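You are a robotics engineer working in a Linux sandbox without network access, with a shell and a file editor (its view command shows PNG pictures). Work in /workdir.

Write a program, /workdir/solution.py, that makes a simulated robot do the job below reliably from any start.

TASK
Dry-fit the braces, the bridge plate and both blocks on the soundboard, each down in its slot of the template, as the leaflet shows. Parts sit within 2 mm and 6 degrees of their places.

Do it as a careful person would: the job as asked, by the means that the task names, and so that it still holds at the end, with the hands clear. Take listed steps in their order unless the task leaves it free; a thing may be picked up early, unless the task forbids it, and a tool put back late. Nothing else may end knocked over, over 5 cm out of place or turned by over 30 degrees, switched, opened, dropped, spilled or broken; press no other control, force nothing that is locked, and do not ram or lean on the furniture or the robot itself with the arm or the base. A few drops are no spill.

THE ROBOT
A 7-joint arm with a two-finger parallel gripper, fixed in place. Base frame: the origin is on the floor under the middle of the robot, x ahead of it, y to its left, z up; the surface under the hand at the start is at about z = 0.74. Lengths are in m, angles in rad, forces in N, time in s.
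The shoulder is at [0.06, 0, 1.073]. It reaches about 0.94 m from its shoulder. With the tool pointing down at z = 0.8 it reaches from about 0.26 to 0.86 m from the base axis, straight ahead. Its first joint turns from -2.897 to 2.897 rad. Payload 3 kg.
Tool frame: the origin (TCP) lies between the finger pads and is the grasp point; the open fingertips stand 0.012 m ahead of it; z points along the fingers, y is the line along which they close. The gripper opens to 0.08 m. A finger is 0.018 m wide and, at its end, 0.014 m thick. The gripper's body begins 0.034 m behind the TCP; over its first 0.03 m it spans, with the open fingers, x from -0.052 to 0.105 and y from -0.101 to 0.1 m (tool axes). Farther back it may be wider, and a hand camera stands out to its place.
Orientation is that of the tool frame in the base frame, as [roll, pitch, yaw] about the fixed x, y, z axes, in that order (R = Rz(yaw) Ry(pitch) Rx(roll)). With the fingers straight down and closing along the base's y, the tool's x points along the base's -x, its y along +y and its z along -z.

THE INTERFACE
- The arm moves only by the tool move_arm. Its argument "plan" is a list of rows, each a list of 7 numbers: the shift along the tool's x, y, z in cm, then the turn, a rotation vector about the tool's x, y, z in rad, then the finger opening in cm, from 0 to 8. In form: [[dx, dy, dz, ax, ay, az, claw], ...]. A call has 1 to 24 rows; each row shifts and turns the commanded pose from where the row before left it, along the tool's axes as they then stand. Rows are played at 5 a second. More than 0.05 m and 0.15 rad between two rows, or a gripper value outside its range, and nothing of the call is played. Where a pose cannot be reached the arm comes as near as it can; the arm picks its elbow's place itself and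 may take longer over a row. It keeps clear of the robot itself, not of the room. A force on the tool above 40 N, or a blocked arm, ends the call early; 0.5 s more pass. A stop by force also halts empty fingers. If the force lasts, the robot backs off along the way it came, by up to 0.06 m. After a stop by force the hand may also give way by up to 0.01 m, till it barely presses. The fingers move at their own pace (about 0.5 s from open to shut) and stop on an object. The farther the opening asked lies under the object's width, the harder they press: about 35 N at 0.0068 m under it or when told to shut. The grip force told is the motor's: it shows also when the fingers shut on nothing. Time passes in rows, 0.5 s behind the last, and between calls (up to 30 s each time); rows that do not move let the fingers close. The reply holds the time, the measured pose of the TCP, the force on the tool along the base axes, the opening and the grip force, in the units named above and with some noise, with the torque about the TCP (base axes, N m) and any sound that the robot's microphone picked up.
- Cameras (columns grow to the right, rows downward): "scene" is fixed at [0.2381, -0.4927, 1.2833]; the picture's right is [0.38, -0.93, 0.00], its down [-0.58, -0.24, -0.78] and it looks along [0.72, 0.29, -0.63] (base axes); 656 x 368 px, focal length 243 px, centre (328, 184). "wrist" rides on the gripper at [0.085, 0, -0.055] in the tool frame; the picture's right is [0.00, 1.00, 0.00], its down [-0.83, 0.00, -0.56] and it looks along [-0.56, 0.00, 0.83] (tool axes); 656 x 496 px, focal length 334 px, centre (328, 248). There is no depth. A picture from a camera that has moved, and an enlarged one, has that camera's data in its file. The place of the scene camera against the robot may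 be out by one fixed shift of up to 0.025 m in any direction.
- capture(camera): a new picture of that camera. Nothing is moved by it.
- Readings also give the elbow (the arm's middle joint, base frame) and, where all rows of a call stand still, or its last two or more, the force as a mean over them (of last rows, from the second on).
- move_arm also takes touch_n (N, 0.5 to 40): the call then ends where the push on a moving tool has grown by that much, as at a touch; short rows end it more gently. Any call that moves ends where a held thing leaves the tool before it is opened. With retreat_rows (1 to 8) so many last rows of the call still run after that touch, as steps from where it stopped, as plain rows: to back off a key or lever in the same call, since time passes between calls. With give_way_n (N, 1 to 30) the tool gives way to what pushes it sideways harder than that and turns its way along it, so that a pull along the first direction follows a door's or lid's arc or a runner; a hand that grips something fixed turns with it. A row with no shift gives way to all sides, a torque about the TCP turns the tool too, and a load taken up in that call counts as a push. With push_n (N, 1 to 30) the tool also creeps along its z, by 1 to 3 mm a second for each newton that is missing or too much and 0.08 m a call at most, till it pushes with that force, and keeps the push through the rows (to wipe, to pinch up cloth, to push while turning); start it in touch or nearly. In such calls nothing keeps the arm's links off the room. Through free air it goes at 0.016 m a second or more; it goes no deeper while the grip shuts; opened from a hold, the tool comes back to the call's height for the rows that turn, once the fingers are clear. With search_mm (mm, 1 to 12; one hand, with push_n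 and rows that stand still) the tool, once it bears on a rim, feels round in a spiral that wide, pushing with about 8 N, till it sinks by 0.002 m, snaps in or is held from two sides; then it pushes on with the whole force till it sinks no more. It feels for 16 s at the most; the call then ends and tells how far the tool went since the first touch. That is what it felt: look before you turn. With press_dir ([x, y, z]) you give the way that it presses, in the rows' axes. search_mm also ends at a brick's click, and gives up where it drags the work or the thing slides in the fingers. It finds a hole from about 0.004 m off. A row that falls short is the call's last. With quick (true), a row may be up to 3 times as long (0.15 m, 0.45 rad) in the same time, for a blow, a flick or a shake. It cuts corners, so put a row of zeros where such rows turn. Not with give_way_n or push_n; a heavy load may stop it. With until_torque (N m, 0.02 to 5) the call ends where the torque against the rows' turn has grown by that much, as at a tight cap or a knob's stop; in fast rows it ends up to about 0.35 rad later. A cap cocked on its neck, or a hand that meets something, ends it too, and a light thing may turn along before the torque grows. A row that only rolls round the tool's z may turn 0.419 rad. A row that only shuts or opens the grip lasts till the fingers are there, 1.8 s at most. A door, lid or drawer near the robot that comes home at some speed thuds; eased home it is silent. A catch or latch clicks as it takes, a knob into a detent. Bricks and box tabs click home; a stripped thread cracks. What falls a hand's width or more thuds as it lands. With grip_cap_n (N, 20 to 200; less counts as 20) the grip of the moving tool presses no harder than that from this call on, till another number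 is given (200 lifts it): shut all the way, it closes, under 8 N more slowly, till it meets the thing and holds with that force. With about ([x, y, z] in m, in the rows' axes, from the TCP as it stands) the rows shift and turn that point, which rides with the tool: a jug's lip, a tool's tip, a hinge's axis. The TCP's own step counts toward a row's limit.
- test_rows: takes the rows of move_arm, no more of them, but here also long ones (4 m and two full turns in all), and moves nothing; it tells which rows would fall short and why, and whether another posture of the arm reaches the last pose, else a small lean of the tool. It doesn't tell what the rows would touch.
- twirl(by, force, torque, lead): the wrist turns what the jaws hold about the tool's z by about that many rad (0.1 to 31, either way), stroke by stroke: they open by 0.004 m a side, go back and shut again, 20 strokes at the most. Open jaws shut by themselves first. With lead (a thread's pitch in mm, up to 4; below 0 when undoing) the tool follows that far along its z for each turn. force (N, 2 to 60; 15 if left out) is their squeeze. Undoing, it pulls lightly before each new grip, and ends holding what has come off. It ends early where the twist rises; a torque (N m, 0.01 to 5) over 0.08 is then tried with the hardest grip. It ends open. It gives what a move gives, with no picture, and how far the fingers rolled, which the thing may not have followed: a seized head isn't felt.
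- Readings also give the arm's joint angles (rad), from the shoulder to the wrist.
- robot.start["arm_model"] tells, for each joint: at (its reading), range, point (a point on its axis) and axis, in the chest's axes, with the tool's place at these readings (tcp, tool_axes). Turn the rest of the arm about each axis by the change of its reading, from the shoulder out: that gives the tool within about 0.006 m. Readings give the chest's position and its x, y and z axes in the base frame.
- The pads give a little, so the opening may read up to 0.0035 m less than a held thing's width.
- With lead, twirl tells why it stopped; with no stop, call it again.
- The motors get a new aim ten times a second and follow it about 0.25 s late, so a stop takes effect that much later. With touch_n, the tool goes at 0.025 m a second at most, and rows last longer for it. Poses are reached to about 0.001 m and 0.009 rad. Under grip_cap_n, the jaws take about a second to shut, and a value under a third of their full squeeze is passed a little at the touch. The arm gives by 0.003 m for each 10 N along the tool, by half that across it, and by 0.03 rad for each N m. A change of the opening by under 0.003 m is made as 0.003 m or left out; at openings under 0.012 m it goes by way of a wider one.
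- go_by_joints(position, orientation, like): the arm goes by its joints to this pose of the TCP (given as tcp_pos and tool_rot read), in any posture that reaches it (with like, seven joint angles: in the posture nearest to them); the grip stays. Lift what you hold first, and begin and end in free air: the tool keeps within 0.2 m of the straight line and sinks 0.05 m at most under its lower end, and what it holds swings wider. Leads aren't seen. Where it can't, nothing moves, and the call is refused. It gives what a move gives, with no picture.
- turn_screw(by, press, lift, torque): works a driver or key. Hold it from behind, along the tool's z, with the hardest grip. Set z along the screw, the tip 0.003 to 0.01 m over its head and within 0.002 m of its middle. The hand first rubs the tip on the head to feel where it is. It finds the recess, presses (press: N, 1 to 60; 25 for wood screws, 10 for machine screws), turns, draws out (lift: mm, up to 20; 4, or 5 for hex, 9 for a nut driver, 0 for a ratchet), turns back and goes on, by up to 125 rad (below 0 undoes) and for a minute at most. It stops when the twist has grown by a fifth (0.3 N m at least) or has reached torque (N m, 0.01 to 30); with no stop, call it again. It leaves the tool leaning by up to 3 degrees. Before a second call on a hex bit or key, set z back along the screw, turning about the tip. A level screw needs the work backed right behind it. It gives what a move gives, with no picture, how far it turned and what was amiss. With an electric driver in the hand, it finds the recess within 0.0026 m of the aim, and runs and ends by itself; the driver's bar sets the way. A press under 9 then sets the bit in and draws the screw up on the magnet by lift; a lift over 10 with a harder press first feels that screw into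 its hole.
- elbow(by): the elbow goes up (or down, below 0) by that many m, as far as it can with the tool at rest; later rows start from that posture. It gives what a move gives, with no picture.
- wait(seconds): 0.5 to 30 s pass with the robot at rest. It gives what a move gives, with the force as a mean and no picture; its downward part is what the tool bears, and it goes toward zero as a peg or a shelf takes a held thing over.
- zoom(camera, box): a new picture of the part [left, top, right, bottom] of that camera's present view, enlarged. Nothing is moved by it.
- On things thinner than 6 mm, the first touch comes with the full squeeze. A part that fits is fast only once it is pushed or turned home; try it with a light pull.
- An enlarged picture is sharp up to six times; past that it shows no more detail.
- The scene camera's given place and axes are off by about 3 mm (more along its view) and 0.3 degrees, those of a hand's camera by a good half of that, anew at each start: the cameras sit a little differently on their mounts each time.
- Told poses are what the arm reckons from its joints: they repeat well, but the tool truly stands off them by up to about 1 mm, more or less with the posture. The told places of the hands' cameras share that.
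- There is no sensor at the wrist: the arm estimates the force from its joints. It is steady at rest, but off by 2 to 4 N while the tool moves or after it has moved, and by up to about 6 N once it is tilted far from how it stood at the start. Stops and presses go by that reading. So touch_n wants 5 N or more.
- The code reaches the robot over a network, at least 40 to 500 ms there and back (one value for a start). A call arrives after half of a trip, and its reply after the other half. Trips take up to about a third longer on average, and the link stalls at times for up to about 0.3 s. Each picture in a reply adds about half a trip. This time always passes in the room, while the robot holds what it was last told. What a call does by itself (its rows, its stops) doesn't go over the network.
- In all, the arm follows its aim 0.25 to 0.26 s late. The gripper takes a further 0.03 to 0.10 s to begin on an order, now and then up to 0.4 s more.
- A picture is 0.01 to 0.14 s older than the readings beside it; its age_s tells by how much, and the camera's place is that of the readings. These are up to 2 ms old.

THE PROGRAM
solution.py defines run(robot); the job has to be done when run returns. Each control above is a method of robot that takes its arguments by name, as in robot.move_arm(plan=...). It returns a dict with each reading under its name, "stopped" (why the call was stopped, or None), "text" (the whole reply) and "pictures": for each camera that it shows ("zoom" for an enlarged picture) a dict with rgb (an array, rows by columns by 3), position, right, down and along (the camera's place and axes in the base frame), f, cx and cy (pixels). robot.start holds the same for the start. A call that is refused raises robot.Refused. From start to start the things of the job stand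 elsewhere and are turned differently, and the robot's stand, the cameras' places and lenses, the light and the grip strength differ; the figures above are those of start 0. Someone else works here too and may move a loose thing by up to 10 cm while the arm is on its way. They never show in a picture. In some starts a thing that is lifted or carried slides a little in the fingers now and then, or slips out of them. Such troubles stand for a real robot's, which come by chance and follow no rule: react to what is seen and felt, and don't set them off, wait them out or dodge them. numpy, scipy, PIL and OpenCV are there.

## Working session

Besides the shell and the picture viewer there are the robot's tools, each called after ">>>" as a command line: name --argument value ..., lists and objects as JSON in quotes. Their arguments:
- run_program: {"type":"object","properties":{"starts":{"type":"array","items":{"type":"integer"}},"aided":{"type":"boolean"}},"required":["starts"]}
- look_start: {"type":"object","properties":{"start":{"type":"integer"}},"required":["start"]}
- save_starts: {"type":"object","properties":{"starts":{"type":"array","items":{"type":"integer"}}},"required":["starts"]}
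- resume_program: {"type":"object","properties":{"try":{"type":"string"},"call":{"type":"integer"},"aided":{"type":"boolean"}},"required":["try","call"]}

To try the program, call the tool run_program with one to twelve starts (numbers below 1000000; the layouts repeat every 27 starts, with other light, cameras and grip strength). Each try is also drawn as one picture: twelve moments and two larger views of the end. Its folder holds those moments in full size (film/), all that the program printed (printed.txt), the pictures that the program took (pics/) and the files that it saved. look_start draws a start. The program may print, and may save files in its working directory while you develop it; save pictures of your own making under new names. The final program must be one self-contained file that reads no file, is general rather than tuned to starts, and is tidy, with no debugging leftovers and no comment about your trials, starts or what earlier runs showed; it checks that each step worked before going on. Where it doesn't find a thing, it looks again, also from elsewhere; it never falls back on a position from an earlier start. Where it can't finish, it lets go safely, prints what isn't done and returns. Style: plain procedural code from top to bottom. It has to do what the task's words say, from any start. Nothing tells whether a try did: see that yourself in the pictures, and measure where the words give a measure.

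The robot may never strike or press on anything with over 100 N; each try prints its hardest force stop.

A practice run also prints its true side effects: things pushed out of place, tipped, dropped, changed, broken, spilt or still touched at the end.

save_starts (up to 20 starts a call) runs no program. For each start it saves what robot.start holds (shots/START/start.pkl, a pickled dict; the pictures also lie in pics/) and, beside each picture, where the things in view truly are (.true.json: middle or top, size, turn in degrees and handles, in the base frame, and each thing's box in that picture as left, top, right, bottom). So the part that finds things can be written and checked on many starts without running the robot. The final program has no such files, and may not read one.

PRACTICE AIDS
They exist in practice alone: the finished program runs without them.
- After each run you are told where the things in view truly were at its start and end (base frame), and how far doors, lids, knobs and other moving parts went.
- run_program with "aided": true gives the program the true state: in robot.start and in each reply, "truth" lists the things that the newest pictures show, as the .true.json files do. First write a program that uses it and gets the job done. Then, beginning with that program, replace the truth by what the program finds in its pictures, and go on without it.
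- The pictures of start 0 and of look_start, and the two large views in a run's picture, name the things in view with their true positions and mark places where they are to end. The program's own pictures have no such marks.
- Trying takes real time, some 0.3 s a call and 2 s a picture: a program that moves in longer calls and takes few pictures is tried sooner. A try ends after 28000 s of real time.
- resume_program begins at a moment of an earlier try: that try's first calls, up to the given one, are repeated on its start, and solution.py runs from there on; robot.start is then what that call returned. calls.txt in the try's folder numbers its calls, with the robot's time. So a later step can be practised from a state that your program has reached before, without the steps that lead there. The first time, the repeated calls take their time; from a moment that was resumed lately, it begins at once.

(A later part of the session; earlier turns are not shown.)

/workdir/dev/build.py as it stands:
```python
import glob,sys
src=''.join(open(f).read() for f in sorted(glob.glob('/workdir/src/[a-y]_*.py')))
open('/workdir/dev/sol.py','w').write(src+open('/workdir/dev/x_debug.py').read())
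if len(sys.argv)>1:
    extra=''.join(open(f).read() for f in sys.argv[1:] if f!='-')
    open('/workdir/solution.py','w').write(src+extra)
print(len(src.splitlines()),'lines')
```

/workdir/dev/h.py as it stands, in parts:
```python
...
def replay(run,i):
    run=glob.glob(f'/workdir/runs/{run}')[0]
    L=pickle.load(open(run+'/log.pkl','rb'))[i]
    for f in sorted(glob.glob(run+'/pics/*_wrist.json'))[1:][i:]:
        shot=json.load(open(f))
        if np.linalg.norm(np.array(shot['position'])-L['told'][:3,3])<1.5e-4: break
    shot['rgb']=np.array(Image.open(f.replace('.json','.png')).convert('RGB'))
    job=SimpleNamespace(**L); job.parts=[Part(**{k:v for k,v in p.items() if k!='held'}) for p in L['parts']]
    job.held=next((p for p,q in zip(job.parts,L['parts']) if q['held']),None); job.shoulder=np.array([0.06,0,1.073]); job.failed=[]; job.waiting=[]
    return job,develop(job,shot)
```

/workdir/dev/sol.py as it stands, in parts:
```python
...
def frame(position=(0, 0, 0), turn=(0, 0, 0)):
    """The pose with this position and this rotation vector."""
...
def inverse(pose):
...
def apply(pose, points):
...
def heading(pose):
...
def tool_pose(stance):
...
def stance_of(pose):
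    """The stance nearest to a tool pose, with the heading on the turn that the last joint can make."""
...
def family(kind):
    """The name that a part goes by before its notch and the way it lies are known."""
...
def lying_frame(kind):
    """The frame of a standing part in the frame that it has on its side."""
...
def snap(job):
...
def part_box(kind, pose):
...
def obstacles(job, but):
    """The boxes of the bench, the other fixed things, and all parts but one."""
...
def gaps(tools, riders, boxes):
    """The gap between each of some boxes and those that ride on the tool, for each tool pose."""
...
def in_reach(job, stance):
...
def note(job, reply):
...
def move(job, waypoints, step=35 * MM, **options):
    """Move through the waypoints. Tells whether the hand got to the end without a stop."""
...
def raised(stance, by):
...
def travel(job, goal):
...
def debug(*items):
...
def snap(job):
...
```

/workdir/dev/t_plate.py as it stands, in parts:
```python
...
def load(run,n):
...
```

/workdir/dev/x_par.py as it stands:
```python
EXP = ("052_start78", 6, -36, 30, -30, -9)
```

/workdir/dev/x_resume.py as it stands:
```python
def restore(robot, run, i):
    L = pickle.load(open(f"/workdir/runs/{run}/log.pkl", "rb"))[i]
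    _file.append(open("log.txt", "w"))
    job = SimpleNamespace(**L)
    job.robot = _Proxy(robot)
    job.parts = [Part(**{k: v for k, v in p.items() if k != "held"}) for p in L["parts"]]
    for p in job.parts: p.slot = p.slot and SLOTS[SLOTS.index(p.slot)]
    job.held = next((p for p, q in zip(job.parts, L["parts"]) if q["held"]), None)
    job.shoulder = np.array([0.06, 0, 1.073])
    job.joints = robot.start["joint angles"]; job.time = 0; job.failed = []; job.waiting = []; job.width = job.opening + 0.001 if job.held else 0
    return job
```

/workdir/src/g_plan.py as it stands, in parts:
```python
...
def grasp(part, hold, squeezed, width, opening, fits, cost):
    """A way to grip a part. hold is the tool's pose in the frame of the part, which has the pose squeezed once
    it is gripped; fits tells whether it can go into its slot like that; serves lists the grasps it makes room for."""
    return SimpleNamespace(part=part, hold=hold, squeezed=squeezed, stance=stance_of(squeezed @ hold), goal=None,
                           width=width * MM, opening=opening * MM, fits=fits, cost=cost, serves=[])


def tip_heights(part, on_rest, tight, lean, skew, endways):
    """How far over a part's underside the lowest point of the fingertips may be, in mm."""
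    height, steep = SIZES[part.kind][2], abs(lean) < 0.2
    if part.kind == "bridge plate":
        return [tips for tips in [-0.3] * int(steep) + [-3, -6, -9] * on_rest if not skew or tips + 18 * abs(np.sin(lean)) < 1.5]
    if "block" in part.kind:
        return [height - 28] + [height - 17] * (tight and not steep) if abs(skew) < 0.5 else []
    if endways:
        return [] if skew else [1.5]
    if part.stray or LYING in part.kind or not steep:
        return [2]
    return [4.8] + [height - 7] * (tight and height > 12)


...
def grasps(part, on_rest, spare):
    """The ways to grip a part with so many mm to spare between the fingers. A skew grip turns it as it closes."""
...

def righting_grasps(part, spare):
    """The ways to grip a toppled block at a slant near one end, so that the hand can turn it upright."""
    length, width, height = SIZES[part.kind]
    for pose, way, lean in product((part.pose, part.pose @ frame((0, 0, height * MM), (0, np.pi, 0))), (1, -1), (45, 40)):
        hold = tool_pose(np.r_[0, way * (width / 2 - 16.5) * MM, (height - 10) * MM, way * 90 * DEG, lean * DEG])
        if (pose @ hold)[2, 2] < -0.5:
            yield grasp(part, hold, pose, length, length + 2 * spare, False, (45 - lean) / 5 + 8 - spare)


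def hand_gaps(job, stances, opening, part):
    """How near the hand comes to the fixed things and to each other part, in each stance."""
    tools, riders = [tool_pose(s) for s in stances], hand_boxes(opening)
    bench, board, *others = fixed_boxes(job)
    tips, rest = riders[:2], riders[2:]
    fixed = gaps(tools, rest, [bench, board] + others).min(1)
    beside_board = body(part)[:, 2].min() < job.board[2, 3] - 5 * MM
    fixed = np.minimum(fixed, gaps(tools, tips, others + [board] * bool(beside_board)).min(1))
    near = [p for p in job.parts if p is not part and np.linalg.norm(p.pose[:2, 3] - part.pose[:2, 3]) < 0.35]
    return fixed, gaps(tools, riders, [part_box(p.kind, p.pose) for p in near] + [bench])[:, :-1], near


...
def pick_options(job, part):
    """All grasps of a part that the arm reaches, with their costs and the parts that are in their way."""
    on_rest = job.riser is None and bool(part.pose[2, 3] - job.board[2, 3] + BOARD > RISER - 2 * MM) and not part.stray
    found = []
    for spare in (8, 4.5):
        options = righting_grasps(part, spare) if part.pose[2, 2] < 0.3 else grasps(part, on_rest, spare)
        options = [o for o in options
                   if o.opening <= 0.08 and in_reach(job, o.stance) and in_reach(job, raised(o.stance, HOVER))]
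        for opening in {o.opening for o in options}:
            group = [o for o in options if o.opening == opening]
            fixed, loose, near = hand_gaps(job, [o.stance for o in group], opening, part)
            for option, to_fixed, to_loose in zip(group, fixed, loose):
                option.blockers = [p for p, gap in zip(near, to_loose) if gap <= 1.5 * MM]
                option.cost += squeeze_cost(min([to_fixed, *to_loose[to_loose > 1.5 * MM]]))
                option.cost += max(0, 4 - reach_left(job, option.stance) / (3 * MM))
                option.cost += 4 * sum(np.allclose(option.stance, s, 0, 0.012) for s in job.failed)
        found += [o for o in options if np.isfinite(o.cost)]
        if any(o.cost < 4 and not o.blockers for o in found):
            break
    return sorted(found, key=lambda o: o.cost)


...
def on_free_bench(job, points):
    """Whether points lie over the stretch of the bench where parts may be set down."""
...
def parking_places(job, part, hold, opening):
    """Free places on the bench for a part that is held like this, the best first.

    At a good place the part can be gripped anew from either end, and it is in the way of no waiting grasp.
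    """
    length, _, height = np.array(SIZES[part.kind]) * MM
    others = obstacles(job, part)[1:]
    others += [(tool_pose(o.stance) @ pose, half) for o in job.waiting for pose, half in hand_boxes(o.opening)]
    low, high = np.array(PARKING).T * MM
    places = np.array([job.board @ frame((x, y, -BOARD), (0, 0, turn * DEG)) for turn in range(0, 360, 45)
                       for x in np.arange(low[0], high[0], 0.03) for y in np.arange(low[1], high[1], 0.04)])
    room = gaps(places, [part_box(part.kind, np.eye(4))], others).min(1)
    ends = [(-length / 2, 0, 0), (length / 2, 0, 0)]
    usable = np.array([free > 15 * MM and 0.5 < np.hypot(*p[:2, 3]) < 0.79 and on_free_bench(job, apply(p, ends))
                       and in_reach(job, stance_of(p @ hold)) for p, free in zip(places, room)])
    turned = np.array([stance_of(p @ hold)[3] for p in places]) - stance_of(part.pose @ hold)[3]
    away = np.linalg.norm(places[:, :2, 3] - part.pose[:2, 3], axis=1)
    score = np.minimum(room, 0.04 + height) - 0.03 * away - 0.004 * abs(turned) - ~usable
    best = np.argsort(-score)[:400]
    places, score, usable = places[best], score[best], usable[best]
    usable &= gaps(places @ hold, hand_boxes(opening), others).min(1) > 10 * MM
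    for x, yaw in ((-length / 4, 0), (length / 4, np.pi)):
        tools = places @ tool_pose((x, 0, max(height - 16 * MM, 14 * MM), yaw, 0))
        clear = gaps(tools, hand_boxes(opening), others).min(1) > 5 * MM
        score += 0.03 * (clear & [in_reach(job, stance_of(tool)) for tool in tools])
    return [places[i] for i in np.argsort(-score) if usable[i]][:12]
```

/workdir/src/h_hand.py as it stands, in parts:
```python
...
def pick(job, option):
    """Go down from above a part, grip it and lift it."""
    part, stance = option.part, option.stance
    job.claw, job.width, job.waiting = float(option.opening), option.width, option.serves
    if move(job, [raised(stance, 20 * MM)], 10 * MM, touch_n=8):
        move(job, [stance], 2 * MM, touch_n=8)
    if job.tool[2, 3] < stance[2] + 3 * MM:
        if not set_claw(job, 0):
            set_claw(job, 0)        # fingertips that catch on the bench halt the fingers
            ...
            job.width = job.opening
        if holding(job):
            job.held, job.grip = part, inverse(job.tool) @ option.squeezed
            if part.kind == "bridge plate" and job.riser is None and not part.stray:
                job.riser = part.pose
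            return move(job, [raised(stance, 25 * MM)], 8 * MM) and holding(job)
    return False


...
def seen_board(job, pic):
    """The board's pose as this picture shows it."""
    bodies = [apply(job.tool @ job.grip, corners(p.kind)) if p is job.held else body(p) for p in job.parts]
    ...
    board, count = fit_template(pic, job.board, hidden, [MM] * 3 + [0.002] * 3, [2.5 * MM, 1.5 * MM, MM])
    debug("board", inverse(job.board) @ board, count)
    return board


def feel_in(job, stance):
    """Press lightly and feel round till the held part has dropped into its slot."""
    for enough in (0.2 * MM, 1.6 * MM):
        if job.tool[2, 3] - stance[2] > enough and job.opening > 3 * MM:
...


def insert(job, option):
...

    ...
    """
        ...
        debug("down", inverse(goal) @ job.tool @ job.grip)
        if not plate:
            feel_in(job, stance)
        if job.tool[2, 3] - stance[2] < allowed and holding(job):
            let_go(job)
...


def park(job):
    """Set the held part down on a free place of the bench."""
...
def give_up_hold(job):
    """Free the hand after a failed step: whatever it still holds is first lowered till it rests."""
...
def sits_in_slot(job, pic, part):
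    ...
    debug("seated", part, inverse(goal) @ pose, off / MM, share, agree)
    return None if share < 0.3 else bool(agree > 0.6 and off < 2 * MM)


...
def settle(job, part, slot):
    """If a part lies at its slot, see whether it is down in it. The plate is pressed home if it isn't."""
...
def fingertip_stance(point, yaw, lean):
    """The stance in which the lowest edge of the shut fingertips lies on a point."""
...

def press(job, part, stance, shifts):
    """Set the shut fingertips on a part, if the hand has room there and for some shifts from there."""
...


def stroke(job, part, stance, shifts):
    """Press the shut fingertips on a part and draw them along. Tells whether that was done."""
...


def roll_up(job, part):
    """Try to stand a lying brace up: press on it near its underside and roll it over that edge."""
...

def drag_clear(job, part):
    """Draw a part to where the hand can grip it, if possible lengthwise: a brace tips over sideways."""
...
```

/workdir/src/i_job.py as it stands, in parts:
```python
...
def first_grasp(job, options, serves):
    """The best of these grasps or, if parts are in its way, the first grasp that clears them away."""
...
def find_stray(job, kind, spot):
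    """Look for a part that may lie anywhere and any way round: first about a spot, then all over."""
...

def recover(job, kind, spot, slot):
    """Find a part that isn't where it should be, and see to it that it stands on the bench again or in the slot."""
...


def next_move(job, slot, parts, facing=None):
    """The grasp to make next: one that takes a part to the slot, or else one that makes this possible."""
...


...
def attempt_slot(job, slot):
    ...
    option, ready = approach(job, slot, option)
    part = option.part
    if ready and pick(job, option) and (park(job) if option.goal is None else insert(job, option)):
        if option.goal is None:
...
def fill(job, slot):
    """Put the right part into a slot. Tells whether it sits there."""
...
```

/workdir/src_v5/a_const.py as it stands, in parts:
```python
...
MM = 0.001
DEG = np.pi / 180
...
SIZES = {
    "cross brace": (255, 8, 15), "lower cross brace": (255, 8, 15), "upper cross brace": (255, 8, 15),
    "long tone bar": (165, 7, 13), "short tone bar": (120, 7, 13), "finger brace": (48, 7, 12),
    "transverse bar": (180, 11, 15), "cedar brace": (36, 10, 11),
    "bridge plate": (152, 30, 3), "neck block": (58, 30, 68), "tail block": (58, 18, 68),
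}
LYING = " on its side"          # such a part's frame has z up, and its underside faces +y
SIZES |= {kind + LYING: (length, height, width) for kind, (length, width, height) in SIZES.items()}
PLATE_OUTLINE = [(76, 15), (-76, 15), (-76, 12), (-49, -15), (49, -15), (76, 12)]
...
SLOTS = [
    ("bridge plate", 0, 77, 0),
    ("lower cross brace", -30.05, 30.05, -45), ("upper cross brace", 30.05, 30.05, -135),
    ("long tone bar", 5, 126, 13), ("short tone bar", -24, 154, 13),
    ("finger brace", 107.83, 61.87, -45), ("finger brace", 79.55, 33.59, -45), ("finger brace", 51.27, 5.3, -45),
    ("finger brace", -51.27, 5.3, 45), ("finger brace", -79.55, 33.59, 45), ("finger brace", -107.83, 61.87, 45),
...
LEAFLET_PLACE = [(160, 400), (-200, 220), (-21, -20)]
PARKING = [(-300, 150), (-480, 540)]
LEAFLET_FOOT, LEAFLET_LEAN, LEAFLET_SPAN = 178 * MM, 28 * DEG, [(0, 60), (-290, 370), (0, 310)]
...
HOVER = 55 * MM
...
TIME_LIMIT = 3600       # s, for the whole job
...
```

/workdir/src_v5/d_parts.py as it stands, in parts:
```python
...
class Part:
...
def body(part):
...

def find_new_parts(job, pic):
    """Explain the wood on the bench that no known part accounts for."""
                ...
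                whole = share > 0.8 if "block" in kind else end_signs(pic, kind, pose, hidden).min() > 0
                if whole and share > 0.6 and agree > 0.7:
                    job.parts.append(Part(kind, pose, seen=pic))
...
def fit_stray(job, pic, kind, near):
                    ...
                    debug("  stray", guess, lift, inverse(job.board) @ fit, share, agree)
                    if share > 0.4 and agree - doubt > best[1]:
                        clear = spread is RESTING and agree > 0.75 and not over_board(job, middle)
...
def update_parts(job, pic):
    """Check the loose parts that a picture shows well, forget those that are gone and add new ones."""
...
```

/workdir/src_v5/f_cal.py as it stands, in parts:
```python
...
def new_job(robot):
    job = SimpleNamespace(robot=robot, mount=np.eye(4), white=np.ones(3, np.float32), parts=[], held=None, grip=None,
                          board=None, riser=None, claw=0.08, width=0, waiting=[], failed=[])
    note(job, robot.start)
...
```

```bash
cd /workdir; python3 - <<'E'
def sub(f,old,new):
    s=open('src/'+f).read(); assert s.count(old)==1,(f,old); open('src/'+f,'w').write(s.replace(old,new))
# block ends
s=open('src/g_plan.py').read()
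old=s[s.index('def righting_grasps'):s.index('def hand_gaps')]
sub('g_plan.py',old,'''def righting_grasps(job, part, spare):
    """The ways to grip a toppled block at a slant near its top, so that the hand can turn it upright.

    Its ends look alike; the top is taken to be the one that is farther from where the block last stood.
    """
    length, width, height = SIZES[part.kind]
    for pose, way, lean in product((part.pose, part.pose @ frame((0, 0, height * MM), (0, np.pi, 0))), (1, -1), (45, 40)):
        hold = tool_pose(np.r_[0, way * (width / 2 - 16.5) * MM, (height - 10) * MM, way * 90 * DEG, lean * DEG])
        overturned = apply(inverse(pose), job.picked_at)[2] > height * MM / 2
        if (pose @ hold)[2, 2] < -0.5:
            yield grasp(part, hold, pose, length, length + 2 * spare, False, (45 - lean) / 5 + 8 - spare + 50 * overturned)


''')
sub('g_plan.py','righting_grasps(part, spare) if','righting_grasps(job, part, spare) if')
sub('f_cal.py','width=0, waiting=[], failed=[])','width=0, waiting=[], failed=[], picked_at=np.zeros(3))')
sub('i_job.py','''    part = option.part
    if ready and pick''','''    part, job.picked_at = option.part, option.part.pose[:3, 3]
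    if ready and pick''')
# template fit with few lines
sub('h_hand.py','''    """The board's pose as this picture shows it."""''','''    """The board's pose as this picture shows it, if it shows enough of the template's lines."""''')
sub('h_hand.py','''    debug("board", inverse(job.board) @ board, count)
    return board
''','''    debug("board", inverse(job.board) @ board, count)
    return board if count >= 35 else job.board
''')
sub('h_hand.py','''    return None if share < 0.3 else bool(agree > 0.6 and off < 2 * MM)''','''    return None if share < 0.3 else bool(agree > 0.85 and off < (2.3 if "block" in part.kind else 1.7) * MM)''')
sub('h_hand.py','''def feel_in(job, stance):
    """Press lightly and feel round till the held part has dropped into its slot."""
    for enough in (0.2 * MM, 1.6 * MM):''','''def feel_in(job, stance, slack=0.2 * MM):
    """If the hand stands higher than a stance, press lightly and feel round till the part has dropped into its slot."""
    for enough in (slack, 1.6 * MM):''')
sub('h_hand.py','''        if not plate:
            feel_in(job, stance)
''','''        if not plate:
            feel_in(job, stance, (1.2 if "block" in part.kind else 0.2) * MM)
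''')
# phantoms on the leaflet
sub('a_const.py','''PARKING =''','''FAR_SIDE = 235 * MM         # what looks like a part behind this line is a drawing on the leaflet
PARKING =''')
sub('d_parts.py','''                if whole and share > 0.6 and agree > 0.7:''','''                if whole and share > 0.6 and agree > 0.7 and near_side(job, pose):''')
sub('d_parts.py','''                    if share > 0.4 and agree - doubt > best[1]:''','''                    if share > 0.4 and agree - doubt > best[1] and near_side(job, fit):''')
sub('d_parts.py','''def find_new_parts(job, pic):''','''def near_side(job, pose):
    return (inverse(job.board) @ pose)[0, 3] < FAR_SIDE


def find_new_parts(job, pic):''')
# shoving
s=open('src/h_hand.py').read()
old=s[s.index('def press(job'):s.index('def stroke(job')]
sub('h_hand.py',old,'''def set_tips(job, part, stance, shifts):
    """Bring the shut fingertips over a stance, if the hand has room there and for some shifts from there."""
    stances = [stance] + [stance + np.r_[shift, 0, 0] for shift in shifts]
    fixed, loose, _ = hand_gaps(job, stances, 0, part)
    if min(fixed.min(), loose.min(initial=1)) < 2 * MM or not all(in_reach(job, s) for s in stances):
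        return False
    job.claw = 0
    return travel(job, raised(stance, 18 * MM))


def press(job, part, stance, shifts):
    """Set the shut fingertips on a part. Tells whether they touch it."""
    return set_tips(job, part, stance, shifts) and not move(job, [raised(stance, -10 * MM)], MM, touch_n=6)


''')
s=open('src/h_hand.py').read()
old=s[s.index('def drag_clear(job'):]
sub('h_hand.py',old,'''def shove(job, part, shift):
    """Push a low part along at its foot, with the shut fingers behind it. Tells whether that was done."""
    way, middle = shift / np.linalg.norm(shift), part.pose[:3, 3]
    behind = middle + way * (((body(part) - middle) @ way).min() - 13 * MM) + (0, 0, 1.5 * MM)
    for turn in (0, np.pi):
        stance = fingertip_stance(behind, np.arctan2(way[1], way[0]) + turn, 0)
        if set_tips(job, part, stance, [shift / 2, shift]) and move(job, [stance], 2 * MM, touch_n=8):
            move(job, [stance + np.r_[shift + 4 * MM * way, 0, 0]], 4 * MM, touch_n=12)
            back = job.stance - np.r_[4 * MM * way, 0, 0]
            move(job, [back, raised(back, 45 * MM)], 10 * MM)
            return True
    return False


def helpful_shifts(job, part, ways):
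    """The shifts in these directions from a part's length that take it to where it can be gripped, the shortest first."""
    own, others = [part_box(part.kind, np.eye(4))], obstacles(job, part)[1:]
    allowed = np.minimum(gaps([part.pose], own, others)[0] - 0.5 * MM, 3 * MM)
    for distance, way in product((25, 50, 100, 150), ways):
        shift = apply(frame(turn=(0, 0, heading(part.pose) + way * DEG)), (distance * MM, 0, 0))
        path = [frame(share * shift) @ part.pose for share in np.linspace(0.1, 1, 10)]
        if (on_free_bench(job, path[-1][:3, 3]) and np.all(gaps(path, own, others) > allowed)
                and any(o.blockers in ([], [part]) for o in pick_options(job, Part(part.kind, path[-1])))):
            yield shift


def shift_clear(job, part):
    """Push a part to where it can be gripped, or else draw it there: lengthwise first, as a brace tips over sideways."""
    length, _, height = np.array(SIZES[part.kind]) * MM
    if height < 16 * MM and any(shove(job, part, shift) for shift in helpful_shifts(job, part, (90, -90, 0, 180))):
        return True
    return any(stroke(job, part, fingertip_stance(apply(part.pose, (x * length, 0, height)), yaw * DEG, lean * DEG),
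                      [shift / 2, shift])
               for ways in ((0, 180), (90, -90, 45, -45, 135, -135)) for shift in helpful_shifts(job, part, ways)
               for lean, x, yaw in product((0, 15, -15), (0, 0.2, -0.2), range(0, 360, 45)))
''')
s=open('src/i_job.py').read().replace('drag_clear','shift_clear').replace('dragged','shifted'); open('src/i_job.py','w').write(s)
E
sed -i 's/job.failed = \[\]; job.waiting = \[\];/job.failed = []; job.waiting = []; job.picked_at = np.zeros(3);/' dev/x_resume.py; sed -i 's/job.failed=\[\]; job.waiting=\[\]/job.failed=[]; job.waiting=[]; job.picked_at=np.zeros(3)/' dev/h.py
cat > dev/x_exp.py <<'E'

def run(robot):
    RUN, PIC, SLOT = EXP
    job = restore(robot, RUN, PIC); note(job, robot.start)
    slot = SLOTS[SLOT]
    try:
        update_parts(job, snap(job))
        print(fill(job, slot))
    except Exception:
        print(traceback.format_exc())
E
sh dev/e.sh '("055_start68", 21, 4)'; python3 -c "
import pickle
print(pickle.load(open('runs/055_start68/log.pkl','rb'))[21]['call'], pickle.load(open('runs/055_start60/log.pkl','rb'))[76]['call'])"
```

```text
1492 lines
103 372
```

>>> resume_program --try "055_start68" --call 103 --aided true

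```text
start 68: the program ran to its end; ended at 330 s after 24 calls; force stops 0; side effects: none; picture: runs/056_start68/film.png
truly, at the start (base frame, m): lower cross brace middle [0.624, 0.195, 0.748], turned 3.0 degrees; upper cross brace middle [0.674, 0.25, 0.747], turned -2.0 degrees; transverse bar middle [0.689, 0.294, 0.747], turned 0.0 degrees; long tone bar middle [0.608, 0.328, 0.746], turned -2.0 degrees; short tone bar middle [0.59, 0.391, 0.746], turned -9.0 degrees; finger brace middle [0.496, -0.339, 0.746], turned -19.0 degrees; finger brace middle [0.615, -0.342, 0.746], turned 17.0 degrees; finger brace middle [0.572, -0.387, 0.746], turned -15.0 degrees; finger brace middle [0.687, -0.343, 0.746], turned -10.0 degrees; finger brace middle [0.647, -0.474, 0.746], turned 21.0 degrees; finger brace middle [0.646, -0.385, 0.746], turned 27.0 degrees; cedar brace middle [0.456, -0.439, 0.745], turned -26.0 degrees; cedar brace middle [0.722, -0.392, 0.745], turned -11.0 degrees; cedar brace middle [0.581, -0.466, 0.745], turned 28.0 degrees; cedar brace middle [0.654, -0.55, 0.745], turned 11.0 degrees; neck block middle [0.775, -0.341, 0.774], turned -74.0 degrees
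truly, at the end (base frame, m): lower cross brace middle [0.635, -0.055, 0.768], turned -45.0 degrees; upper cross brace middle [0.695, -0.055, 0.768], turned -135.0 degrees; transverse bar middle [0.689, 0.294, 0.747], turned 0.0 degrees; long tone bar middle [0.669, 0.041, 0.767], turned 13.0 degrees; short tone bar middle [0.641, 0.069, 0.767], turned 13.0 degrees; finger brace middle [0.496, -0.339, 0.746], turned -19.0 degrees; finger brace middle [0.615, -0.342, 0.746], turned 17.0 degrees; finger brace middle [0.572, -0.387, 0.746], turned -15.0 degrees; finger brace middle [0.687, -0.343, 0.746], turned -10.0 degrees; finger brace middle [0.647, -0.474, 0.746], turned 21.0 degrees; finger brace middle [0.646, -0.385, 0.746], turned 27.0 degrees; cedar brace middle [0.456, -0.439, 0.745], turned -26.0 degrees; cedar brace middle [0.722, -0.392, 0.745], turned -11.0 degrees; cedar brace middle [0.581, -0.466, 0.745], turned 28.0 degrees; cedar brace middle [0.654, -0.55, 0.745], turned 11.0 degrees; neck block middle [0.775, -0.341, 0.774], turned -74.0 degrees
True
```

```bash
cd /workdir; cut -c1-120 runs/056_start68/log.txt | head -24; cat > dev/x_exp2.py <<'E'

def run(robot):
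    job = restore(robot, "055_start60", 76); note(job, robot.start)
    slot = SLOTS[16]
    try:
        update_parts(job, snap(job))
        print(fill(job, slot))
    except Exception:
        print(traceback.format_exc())
E
python3 dev/build.py dev/x_debug.py dev/x_resume.py dev/x_exp2.py
```

```text
  pic 0
slot ('short tone bar', -24, 154, 13)
no plan
    #2 t=276.9 move 6  -> [638.2 454.4 771.1] op=0.0 g=17 F=[-1. -1.  1.] q=[ 0.4  1.   0.3  1.3 -0.4  0.9 -0.6] e=[ 33 
    #3 t=279.6 move 9 {'touch_n': 8} -> [638.7 455.1 753.1] op=0.0 g=18 F=[-1.  0.  1.] q=[ 0.4  1.1  0.3  1.3 -0.4  0.8
    #4 t=282.2 move 8 {'touch_n': 12} -> [636.1 426.2 753.5] op=0.0 g=17 F=[ 0. -0. -1.] q=[ 0.4  1.   0.3  1.4 -0.4  0.
    #5 t=284.3 move 6  -> [636.  430.2 798.6] op=0.0 g=17 F=[-2. -0. -0.] q=[ 0.4  0.9  0.3  1.4 -0.4  0.8 -0.6] e=[ 32 
    #6 t=287.7 move 12  -> [576.9 396.5 916.8] op=79.7 g=0 F=[-2. -2.  0.] q=[ 0.4  0.5  0.3  1.8 -0.2  0.9  0.2] e=[ 25
  pic 1
    #8 t=291.6 move 6  -> [629.2 409.3 825.7] op=79.7 g=0 F=[ 0. -2.  1.] q=[ 0.4  0.8  0.2  1.6 -0.2  0.8  0.2] e=[ 30 
  pic 2
  stray short tone bar 0 [-29.0 498.7 -21.0 | -0.0 -0.0 174.7] 1.00 1.00
  stray short tone bar 0 [-28.9 498.9 -20.2 | -1.2 0.3 174.4] 1.00 1.00
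  stray short tone bar on its side 0 [-28.9 501.7 -21.0 | 0.0 -0.0 174.6] 1.00 0.61
  stray short tone bar on its side 0 [-19.7 504.7 -21.0 | 0.0 0.5 174.6] 1.00 0.60
found short tone bar [-29.0 498.7 -21.0 | -0.0 -0.0 174.7] False
plan short tone bar [-0.0 0.0 16.8 | 0.0 180.0 0.0] 0.11 True
    #10 t=299.4 move 22  -> [635.9 414.3 811.5] op=15.4 g=0 F=[-2. -2.  0.] q=[ 0.1  1.   0.6  1.5 -0.7  0.9 -2.1] e=[ 3
  pic 3
    #12 t=304.2 move 4 {'touch_n': 8} -> [635.1 414.2 777. ] op=15.4 g=0 F=[-1.  0.  0.] q=[ 0.2  1.   0.6  1.5 -0.7  0.
    #13 t=307.1 move 10 {'touch_n': 8} -> [635.3 414.2 757.1] op=15.4 g=0 F=[-1. -0.  2.] q=[ 0.2  1.1  0.6  1.4 -0.7  0
    #14 t=308.3 move 1  -> [635.2 414.2 757.1] op=6.2 g=22 F=[-1. -2. -0.] q=[ 0.2  1.1  0.6  1.4 -0.7  0.8 -2.1] e=[ 35
    #15 t=310.0 move 4  -> [635.2 413.6 781.9] op=6.2 g=22 F=[-0. -1. -0.] q=[ 0.2  1.   0.6  1.5 -0.7  0.9 -2.1] e=[ 35
    #16 t=313.4 move 12  -> [641.3  69.7 797.3] op=6.2 g=22 F=[-0. -1.  2.] q=[-0.6  0.7  0.7  2.  -0.7  0.7 -2.8] e=[ 3
1492 lines
```

>>> resume_program --try "055_start60" --call 372 --aided true

```text
start 60: the program ran to its end; ended at 1044 s after 78 calls; force stops 0; side effects: none; picture: runs/057_start60/film.png
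truly, at the start (base frame, m): lower cross brace middle [0.566, 0.201, 0.748], turned -5.0 degrees; upper cross brace middle [0.607, 0.243, 0.747], turned 3.0 degrees; transverse bar middle [0.607, 0.284, 0.747], turned -4.0 degrees; long tone bar middle [0.613, 0.347, 0.746], turned 1.0 degrees; short tone bar middle [0.673, 0.389, 0.746], turned -4.0 degrees; finger brace middle [0.505, -0.318, 0.746], turned -22.0 degrees; finger brace middle [0.656, -0.336, 0.746], turned 16.0 degrees; finger brace middle [0.437, -0.3, 0.746], turned -18.0 degrees; finger brace middle [0.637, -0.397, 0.746], turned -5.0 degrees; finger brace middle [0.551, -0.376, 0.746], turned -5.0 degrees; finger brace middle [0.626, -0.452, 0.746], turned 14.0 degrees; cedar brace middle [0.519, -0.5, 0.745], turned -28.0 degrees; cedar brace middle [0.512, -0.457, 0.745], turned 36.0 degrees; cedar brace middle [0.445, -0.47, 0.745], turned 7.0 degrees; cedar brace middle [0.652, -0.536, 0.745], turned -7.0 degrees; neck block middle [0.782, -0.342, 0.774], turned -77.0 degrees
truly, at the end (base frame, m): lower cross brace middle [0.635, -0.055, 0.768], turned -45.0 degrees; upper cross brace middle [0.695, -0.055, 0.768], turned -135.0 degrees; transverse bar middle [0.666, -0.207, 0.768], turned 0.0 degrees; long tone bar middle [0.67, 0.042, 0.767], turned 13.0 degrees; short tone bar middle [0.641, 0.069, 0.767], turned 13.0 degrees; finger brace middle [0.557, -0.023, 0.767], turned 45.0 degrees; finger brace middle [0.613, -0.08, 0.767], turned 46.0 degrees; finger brace middle [0.585, -0.052, 0.767], turned 45.0 degrees; finger brace middle [0.744, -0.051, 0.767], turned -45.0 degrees; finger brace middle [0.716, -0.08, 0.767], turned -45.0 degrees; finger brace middle [0.773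, -0.023, 0.767], turned -45.0 degrees; cedar brace middle [0.717, -0.176, 0.766], turned -90.0 degrees; cedar brace middle [0.613, -0.176, 0.766], turned 90.0 degrees; cedar brace middle [0.722, -0.237, 0.766], turned 0.0 degrees; cedar brace middle [0.608, -0.238, 0.766], turned 0.0 degrees; neck block middle [0.665, -0.257, 0.795], turned -90.0 degrees
True
```

```bash
cd /workdir; python3 dev/sm.py 2500 '057_start60'; grep -A14 "found neck block on" runs/057_start60/log.txt | cut -c1-150 | head -30
```

```text
== 057_start60
  0 ('neck block', 0, -172, 0) plan neck[0|-180.0 0 0] 0.26 True p1 STOP<4: the held thing left the tool; the commande> TROUBLE 0.00 p2 p3 found neck block on its side [-63.2 -269.5 -21.0 | 0 0 42.7] False p4 p5 found neck block on its side [-112.5 -268.3 -21.0 | 0 0 42.8] False p6 p7 found neck block on its side [-131.8 -288.2 -21.0 | 0 0 -137.9] False p8 p9 found neck block on its side [-147.1 -303.5 -21.0 | 0 0 -137.5] False p10 p11 found neck block on its side [-161.9 -317.0 -21.0 | 0 0 -137.1] False p12 p13 found neck block [-182.7 -359.3 -21.0 | 0 0 44.7] False plan neck[0|0 180.0 0] 0.26 True p14 p15 held [0.1 0 0 | 0 0 -0.4] 0.67 0.99 [1 1] down [-0.2 0.4 0.2 | 0 -0.1 0.2] p16 seated neck b T(neck [1 1] z0/0 t180) [-0.3 -0.6 -0.2 | 0 0 -0.1] 0.77 0.59 1.00
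  ok 
found neck block on its side [-63.2 -269.5 -21.0 | -0.0 0.0 42.7] False
    #15 t=912.4 move 9  -> [ 624.3 -380.5  784.4] op=0.0 g=30 F=[ 0. -2. -1.] q=[-0.4  0.8 -0.2  1.6  0.2  0.7 -0.7] e=[ 31 -12 123]  
    #16 t=914.4 move 24 {'touch_n': 6} -> [ 624.4 -380.6  781.9] op=0.0 g=29 F=[ 0. -1.  0.] q=[-0.4  0.8 -0.2  1.6  0.2  0.7 -0.7] e=[ 31 -12 122] ST
    #17 t=919.8 move 24 {'touch_n': 25} -> [ 536.7 -376.   781.9] op=0.0 g=29 F=[ 4. -2.  2.] q=[-0.4  0.7 -0.2  2.   0.3  0.5 -0.8] e=[ 28 -12 127]  
    #18 t=921.0 move 3 {'touch_n': 25} -> [ 525.4 -375.9  782.1] op=0.0 g=29 F=[ 3. -0.  3.] q=[-0.4  0.6 -0.2  2.   0.3  0.5 -0.9] e=[ 27 -12 128]  
    #19 t=922.6 move 5  -> [ 525.1 -375.9  824.6] op=0.0 g=29 F=[ 1. -1. -0.] q=[-0.4  0.5 -0.3  2.   0.2  0.6 -0.8] e=[ 26 -11 130]  
    #20 t=925.6 move 12  -> [ 613.1 -349.2  941.2] op=79.6 g=0 F=[ 1. -2. -3.] q=[-0.4  1.  -0.3  0.9  0.2  1.9 -0.1] e=[ 33 -14 118]  
  pic 4
    #22 t=928.9 move 7  -> [ 582.5 -379.6  816.6] op=79.6 g=0 F=[ 0. -0. -2.] q=[-0.5  1.1 -0.3  1.   0.2  1.7 -0.1] e=[ 33 -15 115]  
  pic 5
  stray neck block on its side 0 [-112.5 -268.3 -21.0 | 0.0 0.0 42.8] 1.00 1.00
  stray neck block on its side 0 [-112.4 -268.2 -20.8 | 0.0 -0.3 42.8] 1.00 1.00
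  stray neck block on its side 0 [-112.7 -268.0 -21.0 | 0.0 -0.0 -137.2] 1.00 1.00
  stray neck block on its side 0 [-112.6 -268.0 -20.9 | 0.2 -0.0 -137.2] 1.00 1.00
found neck block on its side [-112.5 -268.3 -21.0 | 0.0 0.0 42.8] False
    #24 t=932.4 move 9  -> [ 575.1 -379.2  784.8] op=0.0 g=32 F=[ 1. -1. -1.] q=[-0.4  0.7 -0.2  1.8  0.2  0.6 -0.8] e=[ 29 -12 125]  
    #25 t=934.2 move 24 {'touch_n': 6} -> [ 575.1 -379.1  781.9] op=0.0 g=31 F=[ 1. -1.  1.] q=[-0.4  0.7 -0.2  1.8  0.2  0.6 -0.8] e=[ 29 -12 125] ST
    #26 t=937.8 move 15 {'touch_n': 25} -> [ 538.2 -412.3  781.8] op=0.0 g=31 F=[ 3. -2.  2.] q=[-0.5  0.7 -0.2  1.9  0.2  0.6 -0.9] e=[ 28 -14 126]  
    #27 t=939.4 move 5  -> [ 537.8 -412.5  825.5] op=0.0 g=31 F=[ 0. -1. -2.] q=[-0.5  0.6 -0.2  1.9  0.2  0.7 -0.8] e=[ 26 -13 128]  
    #28 t=942.4 move 12  -> [ 562.1 -349.   941.3] op=80.0 g=0 F=[ 0. -2. -3.] q=[-0.4  0.8 -0.3  1.3  0.2  1.7 -0.1] e=[ 30 -12 124]  
  pic 6
    #30 t=945.6 move 7  -> [ 564.8 -403.4  816.4] op=80.0 g=0 F=[ 1. -1. -1.] q=[-0.5  1.1 -0.3  1.   0.2  1.7 -0.1] e=[ 32 -17 115]  
  pic 7
  stray neck block on its side 0 [-131.8 -288.2 -21.0 | -0.0 -0.0 -137.9] 1.00 1.00
  stray neck block on its side 0 [-131.7 -288.3 -20.8 | -0.0 -0.4 -137.9] 1.00 1.00
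  stray neck block on its side 0 [-131.6 -288.4 -21.0 | -0.0 -0.0 42.1] 1.00 1.00
  stray neck block on its side 0 [-131.5 -288.5 -20.8 | -0.3 -0.1 42.1] 1.00 1.00
found neck block on its side [-131.8 -288.2 -21.0 | -0.0 -0.0 -137.9] False
    #32 t=949.2 move 9  -> [ 510.7 -349.1  785.5] op=0.0 g=32 F=[ 0. -0. -1.] q=[-0.5  0.6 -0.2  2.1  0.2  0.5 -0.8] e=[ 26 -11 129]  
    #33 t=951.0 move 24 {'touch_n': 6} -> [ 510.3 -349.2  781.8] op=0.0 g=32 F=[-0. -1. -1.] q=[-0.5  0.6 -0.2  2.1  0.2  0.5 -0.8] e=[ 26 -11 129] ST
```

```bash
cd /workdir; awk '/pic 11/,/pic 12/' runs/057_start60/log.txt | cut -c1-130; awk '/pic 1$/,/pic 2$/' runs/057_start60/log.txt | cut -c1-130;  grep -n "found.*block\|TROUBLE\|^slot.*block\|left the" runs/047_start26/log.txt | tail -22 | cut -c1-150; grep -l "left the tool" runs/*/log.txt | wc -l; ls runs/*/log.txt | wc -l; for f in runs/0[345]*/log.txt; do awk '/^slot/{s=$0} /STOP<.*left the/{print FILENAME, s}' $f; done | grep -i block
```

```text
  pic 11
  stray neck block on its side 0 [-161.9 -317.0 -21.0 | 0.0 -0.0 -137.1] 1.00 1.00
  stray neck block on its side 0 [-161.9 -317.1 -20.7 | -0.0 -0.4 -137.1] 1.00 1.00
  stray neck block on its side 0 [-161.7 -317.2 -21.0 | -0.0 0.0 42.9] 1.00 1.00
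  stray neck block on its side 0 [-161.6 -317.3 -20.8 | -0.3 -0.0 42.9] 1.00 1.00
found neck block on its side [-161.9 -317.0 -21.0 | 0.0 -0.0 -137.1] False
    #48 t=978.5 move 4  -> [ 519.  -420.8  811.6] op=73.9 g=0 F=[ 1.  0. -3.] q=[-0.7  1.2 -0.2  0.8  0.2  1.9 -0. ] e=[ 30 -21 11
    #49 t=980.4 move 4 {'touch_n': 8} -> [ 518.3 -420.7  776.1] op=73.9 g=0 F=[-1. -0. -1.] q=[-0.7  1.3 -0.2  0.8  0.2  1.9 -0. ]
    #50 t=983.0 move 10 {'touch_n': 8} -> [ 518.6 -420.3  756.8] op=73.9 g=0 F=[ 0. -0. -2.] q=[-0.7  1.3 -0.2  0.7  0.2  1.9 -0. 
    #51 t=984.5 move 1  -> [ 518.7 -420.3  756.8] op=57.5 g=41 F=[ 0. -0. -2.] q=[-0.7  1.3 -0.2  0.7  0.2  1.9 -0. ] e=[ 30 -21 1
    #52 t=985.9 move 4  -> [ 519.  -420.4  781.5] op=57.5 g=41 F=[ 1. -1. -4.] q=[-0.7  1.3 -0.2  0.8  0.2  1.9 -0. ] e=[ 30 -21 1
    #53 t=993.8 move 24  -> [ 491.1 -442.1  812.9] op=57.5 g=41 F=[ 1.  0. -2.] q=[-1.2  0.9  0.4  1.5 -0.   1.3 -2.6] e=[ 20 -25 
    #54 t=995.5 move 6  -> [ 485.7 -447.1  812.1] op=57.5 g=41 F=[ 1. -1. -3.] q=[-1.   1.2  0.3  0.9 -0.3  1.9 -3. ] e=[ 26 -25 1
    #55 t=1000.3 move 24 {'touch_n': 8} -> [ 486.3 -446.9  796.5] op=57.5 g=41 F=[ 1. -0. -2.] q=[-1.   1.2  0.3  0.9 -0.3  1.9 -3
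    #56 t=1001.2 move 1  -> [ 484.8 -447.1  797.5] op=57.5 g=41 F=[ 2.  0. -4.] q=[-1.   1.2  0.3  0.9 -0.3  1.9 -3.1] e=[ 26 -25 
    #57 t=1002.5 move 1  -> [ 485.8 -447.9  797.4] op=63.6 g=0 F=[ 2.  0. -3.] q=[-1.   1.2  0.3  0.9 -0.3  1.9 -3.1] e=[ 26 -25 1
    #58 t=1004.1 move 5  -> [ 485.1 -447.7  842.8] op=63.6 g=0 F=[ 1. -0. -3.] q=[-1.   1.1  0.4  0.9 -0.3  1.9 -3. ] e=[ 25 -24 1
    #59 t=1009.7 move 24  -> [ 507.3 -467.   926.5] op=79.6 g=0 F=[ 1. -2. -1.] q=[-0.7  0.6 -0.1  1.6 -0.2  1.2 -0.6] e=[ 24 -15 
    #60 t=1011.7 move 7  -> [ 513.9 -473.   926.1] op=79.6 g=0 F=[ 0. -2. -3.] q=[-0.7  1.  -0.1  0.9  0.1  1.9 -0.1] e=[ 28 -21 1
  pic 12
  pic 1
    #4 t=893.8 move 4 {'touch_n': 8} -> [ 573.7 -445.5  812.1] op=38.0 g=0 F=[ 1. -1.  0.] q=[-0.4  0.8 -0.4  1.7  0.4  0.8 -0.1] 
    #5 t=896.3 move 10 {'touch_n': 8} -> [ 573.6 -446.7  792.2] op=38.0 g=0 F=[ 2. -1. -0.] q=[-0.4  0.8 -0.4  1.6  0.4  0.7 -0.2]
    #6 t=897.3 move 1  -> [ 574.1 -445.6  792.3] op=29.6 g=41 F=[ 1. -1. -0.] q=[-0.4  0.8 -0.4  1.6  0.4  0.7 -0.2] e=[ 31 -13 12
    #7 t=898.7 move 4  -> [ 573.1 -446.   817. ] op=29.6 g=42 F=[ 1. -1. -2.] q=[-0.4  0.8 -0.4  1.7  0.4  0.8 -0.1] e=[ 30 -13 12
    #8 t=900.2 move 9  -> [ 610.4 -370.1  847. ] op=0.0 g=31 F=[ 1. -2. -1.] q=[-0.3  0.7 -0.3  1.8  0.3  0.8 -0.3] e=[ 29  -9 127
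STOP<4: the held thing left the tool; the commande>
TROUBLE 0.00
    #9 t=901.5 move 1  -> [ 610.4 -369.8  847. ] op=35.9 g=0 F=[ 1. -1. -1.] q=[-0.3  0.7 -0.3  1.8  0.3  0.8 -0.3] e=[ 29  -9 127
    #10 t=903.1 move 5  -> [ 609.9 -370.1  892.2] op=35.9 g=0 F=[ 1. -2. -1.] q=[-0.3  0.6 -0.4  1.8  0.3  0.8 -0.3] e=[ 28  -9 12
    #11 t=905.4 move 8  -> [ 611.4 -371.6  985.6] op=79.8 g=0 F=[ 1. -1. -2.] q=[-0.4  0.8 -0.4  1.1  0.2  1.7 -0.2] e=[ 30 -12 12
  pic 2
305:TROUBLE 5.90
427:    #292 t=747.1 move 11  -> [ 603.6 -390.4  812.6] op=0.0 g=23 F=[-3. -3. -1.] q=[-0.8  0.7  0.1  1.7 -0.1  0.7 -0.2] e=[ 26 -17 125] STOP stoppe
428:STOP<5: the held thing left the tool; the commande>
429:TROUBLE 0.00
489:slot ('neck block', 0, -172, 0)
523:slot ('tail block', 0, 207, 0)
543:    #373 t=928.1 move 21  -> [ 568.  -285.   847.4] op=0.0 g=23 F=[-2. -3.  0.] q=[-0.7  0.4  0.2  2.1 -0.2  0.6 -0.4] e=[ 22 -12 132] STOP stoppe
544:STOP<6: the held thing left the tool; the commande>
545:TROUBLE 0.00
558:found tail block on its side [-71.2 -236.5 -9.6 | 18.4 -1.2 -9.1] True
573:found tail block on its side [-70.3 -237.7 -9.8 | 17.9 -1.0 -8.9] True
588:found tail block on its side [-70.4 -237.6 -9.4 | 18.1 -0.9 -8.4] True
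601:found tail block on its side [-69.5 -241.4 -12.0 | 12.9 2.4 -7.2] True
615:found tail block on its side [-70.9 -247.0 -12.3 | 0.8 -21.1 173.2] True
628:found tail block on its side [-72.0 -253.7 -20.8 | -0.0 -0.0 -2.0] False
641:found tail block on its side [-55.3 -255.6 -20.9 | 0.0 -0.0 -1.7] False
658:found tail block [-88.7 -399.9 -21.0 | -0.0 -0.0 0.4] False
16
88
runs/047_start26/log.txt slot ('tail block', 0, 207, 0)
runs/052_start47/log.txt slot ('tail block', 0, 207, 0)
runs/055_start60/log.txt slot ('neck block', 0, -172, 0)
runs/055_start68/log.txt slot ('neck block', 0, -172, 0)
runs/057_start60/log.txt slot ('neck block', 0, -172, 0)
```

```bash
cd /workdir; python3 - <<'E'
def sub(f,old,new):
    s=open('src/'+f).read(); assert s.count(old)==1,(f,old); open('src/'+f,'w').write(s.replace(old,new))
s=open('src/g_plan.py').read()
old=s[s.index('def righting_grasps'):s.index('def hand_gaps')]
sub('g_plan.py',old,'''def righting_grasps(part, spare):
    """The ways to grip a toppled block at a slant near its top, so that the hand can turn it upright."""
    length, height, width = SIZES[part.kind]
    for lean in (45, 40) * part.kind.endswith(TOPPLED):
        hold = tool_pose(np.r_[0, (16.5 - width / 2) * MM, (height - 10) * MM, -90 * DEG, lean * DEG])
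        option = grasp(part, hold, part.pose @ lying_frame(part.kind), length, length + 2 * spare, False, -lean / 5 - spare)
        option.kind = family(part.kind)
        yield option


''')
sub('g_plan.py','''        options = righting_grasps(job, part, spare) if part.pose[2, 2] < 0.3 else grasps(part, on_rest, spare)
        options = [o for o in options
''','''        options = [o for o in (*grasps(part, on_rest, spare), *righting_grasps(part, spare))
''')
sub('g_plan.py','''    """A way to grip a part. hold is the tool's pose in the frame of the part, which has the pose squeezed once
    it is gripped; fits tells whether it can go into its slot like that; serves lists the grasps it makes room for."""
    return SimpleNamespace(part=part, hold=hold, squeezed=squeezed, stance=stance_of(squeezed @ hold), goal=None,
                           width=width * MM, opening=opening * MM, fits=fits, cost=cost, serves=[])''','''    """A way to grip a part.

    Once gripped, the part has the pose squeezed, and hold is the tool's pose in that frame. fits tells whether
    the part can go into its slot like that; serves lists the grasps that this one makes room for.
    """
    return SimpleNamespace(part=part, kind=part.kind, hold=hold, squeezed=squeezed, stance=stance_of(squeezed @ hold),
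                           width=width * MM, opening=opening * MM, fits=fits, cost=cost, goal=None, serves=[])''')
sub('g_plan.py','''    if "block" in part.kind:
        return [height - 28]''','''    if part.kind.endswith("block"):
        return [height - 28]''')
sub('g_plan.py','''    for x, yaw in ((-length / 4, 0), (length / 4, np.pi)):
        tools = places @ tool_pose((x, 0, max(height - 16 * MM, 14 * MM), yaw, 0))
''','''    regrips = [o.squeezed @ o.hold for o in righting_grasps(Part(part.kind, np.eye(4)), 0)] or [
        tool_pose((x, 0, max(height - 16 * MM, 14 * MM), yaw, 0)) for x, yaw in ((-length / 4, 0), (length / 4, np.pi))]
    for regrip in regrips:
        tools = places @ regrip
''')
sub('a_const.py','''SIZES |=''','''TOPPLED = "block" + LYING
SIZES |=''')
sub('h_hand.py','''            job.held, job.grip = part, inverse(job.tool) @ option.squeezed
            if part.kind == "bridge plate" and job.riser is None and not part.stray:
                job.riser = part.pose
''','''            if part.kind == "bridge plate" and job.riser is None and not part.stray:
                job.riser = part.pose
            part.kind, part.pose = option.kind, option.squeezed
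            job.held, job.grip = part, inverse(job.tool) @ part.pose
''')
s=open('src/i_job.py').read()
old=s[s.index('def recover(job'):s.index('def next_move')]
sub('i_job.py',old,'''def rescue(job, part, shift_first):
    """Make one move toward standing a part on the free bench. Tells whether there was any to make."""
    if LYING in part.kind and "block" not in part.kind and not part.stray and roll_up(job, part):
        return True
    option = first_grasp(job, pick_options(job, part), [])
    if (shift_first or option is None) and shift_clear(job, part):
        return True
    if option:
        job.claw = float(option.opening)
        if not (travel(job, raised(option.stance, HOVER)) and pick(job, option) and park(job)):
            job.failed.append(option.stance)
            give_up_hold(job)
    return option is not None


def recover(job, kind, spot, slot):
    """Find a part that isn't where it should be, and see to it that it stands on the bench again or in the slot."""
    for attempt in range(8):
        part = find_stray(job, kind, spot) if job.time < TIME_LIMIT else None
        if part is None:
            debug("not found")
            return
        debug("found", part.kind, inverse(job.board) @ part.pose, part.stray)
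        # A block's ends look alike: one that has toppled is taken to have its underside toward where it stood.
        if part.kind.endswith(TOPPLED) and apply(inverse(part.pose), job.stood_at)[1] < 0:
            part.pose = part.pose @ frame(turn=(0, 0, np.pi))
        job.parts.append(part)
        if not (part.stray or LYING in part.kind) or settle(job, part, slot) or not rescue(job, part, attempt % 3 == 2):
            return
        if part.kind.endswith(TOPPLED):
            job.stood_at = apply(part.pose, (0, 1, 0))
        spot = part.pose[:3, 3]
        job.parts.remove(part)


''')
for f in ('i_job.py','f_cal.py'):
    s=open('src/'+f).read().replace('picked_at','stood_at'); open('src/'+f,'w').write(s)
E
sed -i 's/picked_at/stood_at/' dev/x_resume.py dev/h.py; python3 dev/build.py dev/x_debug.py dev/x_resume.py dev/x_exp2.py; grep -n "def candidates" -A4 src/i_job.py;  grep -n "def loose_parts" -A14 src/i_job.py
```

```text
1503 lines
5:def candidates(job, kind):
6-    """The loose parts that are, or may be, of a kind."""
7-    return [p for p in job.parts if p.slot is None and p.kind in (kind, family(kind))]
8-
9-
143:def loose_parts(job, slot):
144-    """The loose parts that belong in a slot; they are looked for if none is known."""
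145-    kind = slot[0]
146-    if not candidates(job, kind):
147-        survey(job, [family(kind)])
148-    if not candidates(job, kind):
149-        recover(job, family(kind), job.board[:3, 3], slot)
150-    for part in candidates(job, kind):
151-        if part.kind == "cross brace" and part in job.parts:
152-            read_notch(job, part)
153-    return [p for p in candidates(job, kind) if p.kind == kind]
154-
155-
156-def look_again(job, part, slot):
157-    """Forget where a part was taken to be, and find it anew."""
```

>>> resume_program --try "055_start60" --call 372 --aided true

```text
start 60: the program ran to its end; ended at 915 s after 16 calls; force stops 0; side effects: none; picture: runs/058_start60/film.png
truly, at the start (base frame, m): lower cross brace middle [0.566, 0.201, 0.748], turned -5.0 degrees; upper cross brace middle [0.607, 0.243, 0.747], turned 3.0 degrees; transverse bar middle [0.607, 0.284, 0.747], turned -4.0 degrees; long tone bar middle [0.613, 0.347, 0.746], turned 1.0 degrees; short tone bar middle [0.673, 0.389, 0.746], turned -4.0 degrees; finger brace middle [0.505, -0.318, 0.746], turned -22.0 degrees; finger brace middle [0.656, -0.336, 0.746], turned 16.0 degrees; finger brace middle [0.437, -0.3, 0.746], turned -18.0 degrees; finger brace middle [0.637, -0.397, 0.746], turned -5.0 degrees; finger brace middle [0.551, -0.376, 0.746], turned -5.0 degrees; finger brace middle [0.626, -0.452, 0.746], turned 14.0 degrees; cedar brace middle [0.519, -0.5, 0.745], turned -28.0 degrees; cedar brace middle [0.512, -0.457, 0.745], turned 36.0 degrees; cedar brace middle [0.445, -0.47, 0.745], turned 7.0 degrees; cedar brace middle [0.652, -0.536, 0.745], turned -7.0 degrees; neck block middle [0.782, -0.342, 0.774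], turned -77.0 degrees
truly, at the end (base frame, m): lower cross brace middle [0.635, -0.055, 0.768], turned -45.0 degrees; upper cross brace middle [0.695, -0.055, 0.768], turned -135.0 degrees; transverse bar middle [0.666, -0.207, 0.768], turned 0.0 degrees; long tone bar middle [0.67, 0.042, 0.767], turned 13.0 degrees; short tone bar middle [0.641, 0.069, 0.767], turned 13.0 degrees; finger brace middle [0.557, -0.023, 0.767], turned 45.0 degrees; finger brace middle [0.613, -0.08, 0.767], turned 46.0 degrees; finger brace middle [0.585, -0.052, 0.767], turned 45.0 degrees; finger brace middle [0.744, -0.051, 0.767], turned -45.0 degrees; finger brace middle [0.716, -0.08, 0.767], turned -45.0 degrees; finger brace middle [0.773, -0.023, 0.767], turned -45.0 degrees; cedar brace middle [0.717, -0.176, 0.766], turned -90.0 degrees; cedar brace middle [0.613, -0.176, 0.766], turned 90.0 degrees; cedar brace middle [0.722, -0.237, 0.766], turned 0.0 degrees; cedar brace middle [0.608, -0.238, 0.766], turned 0.0 degrees; neck block middle [0.665, -0.257, 0.795], turned -90.0 degrees
True
```

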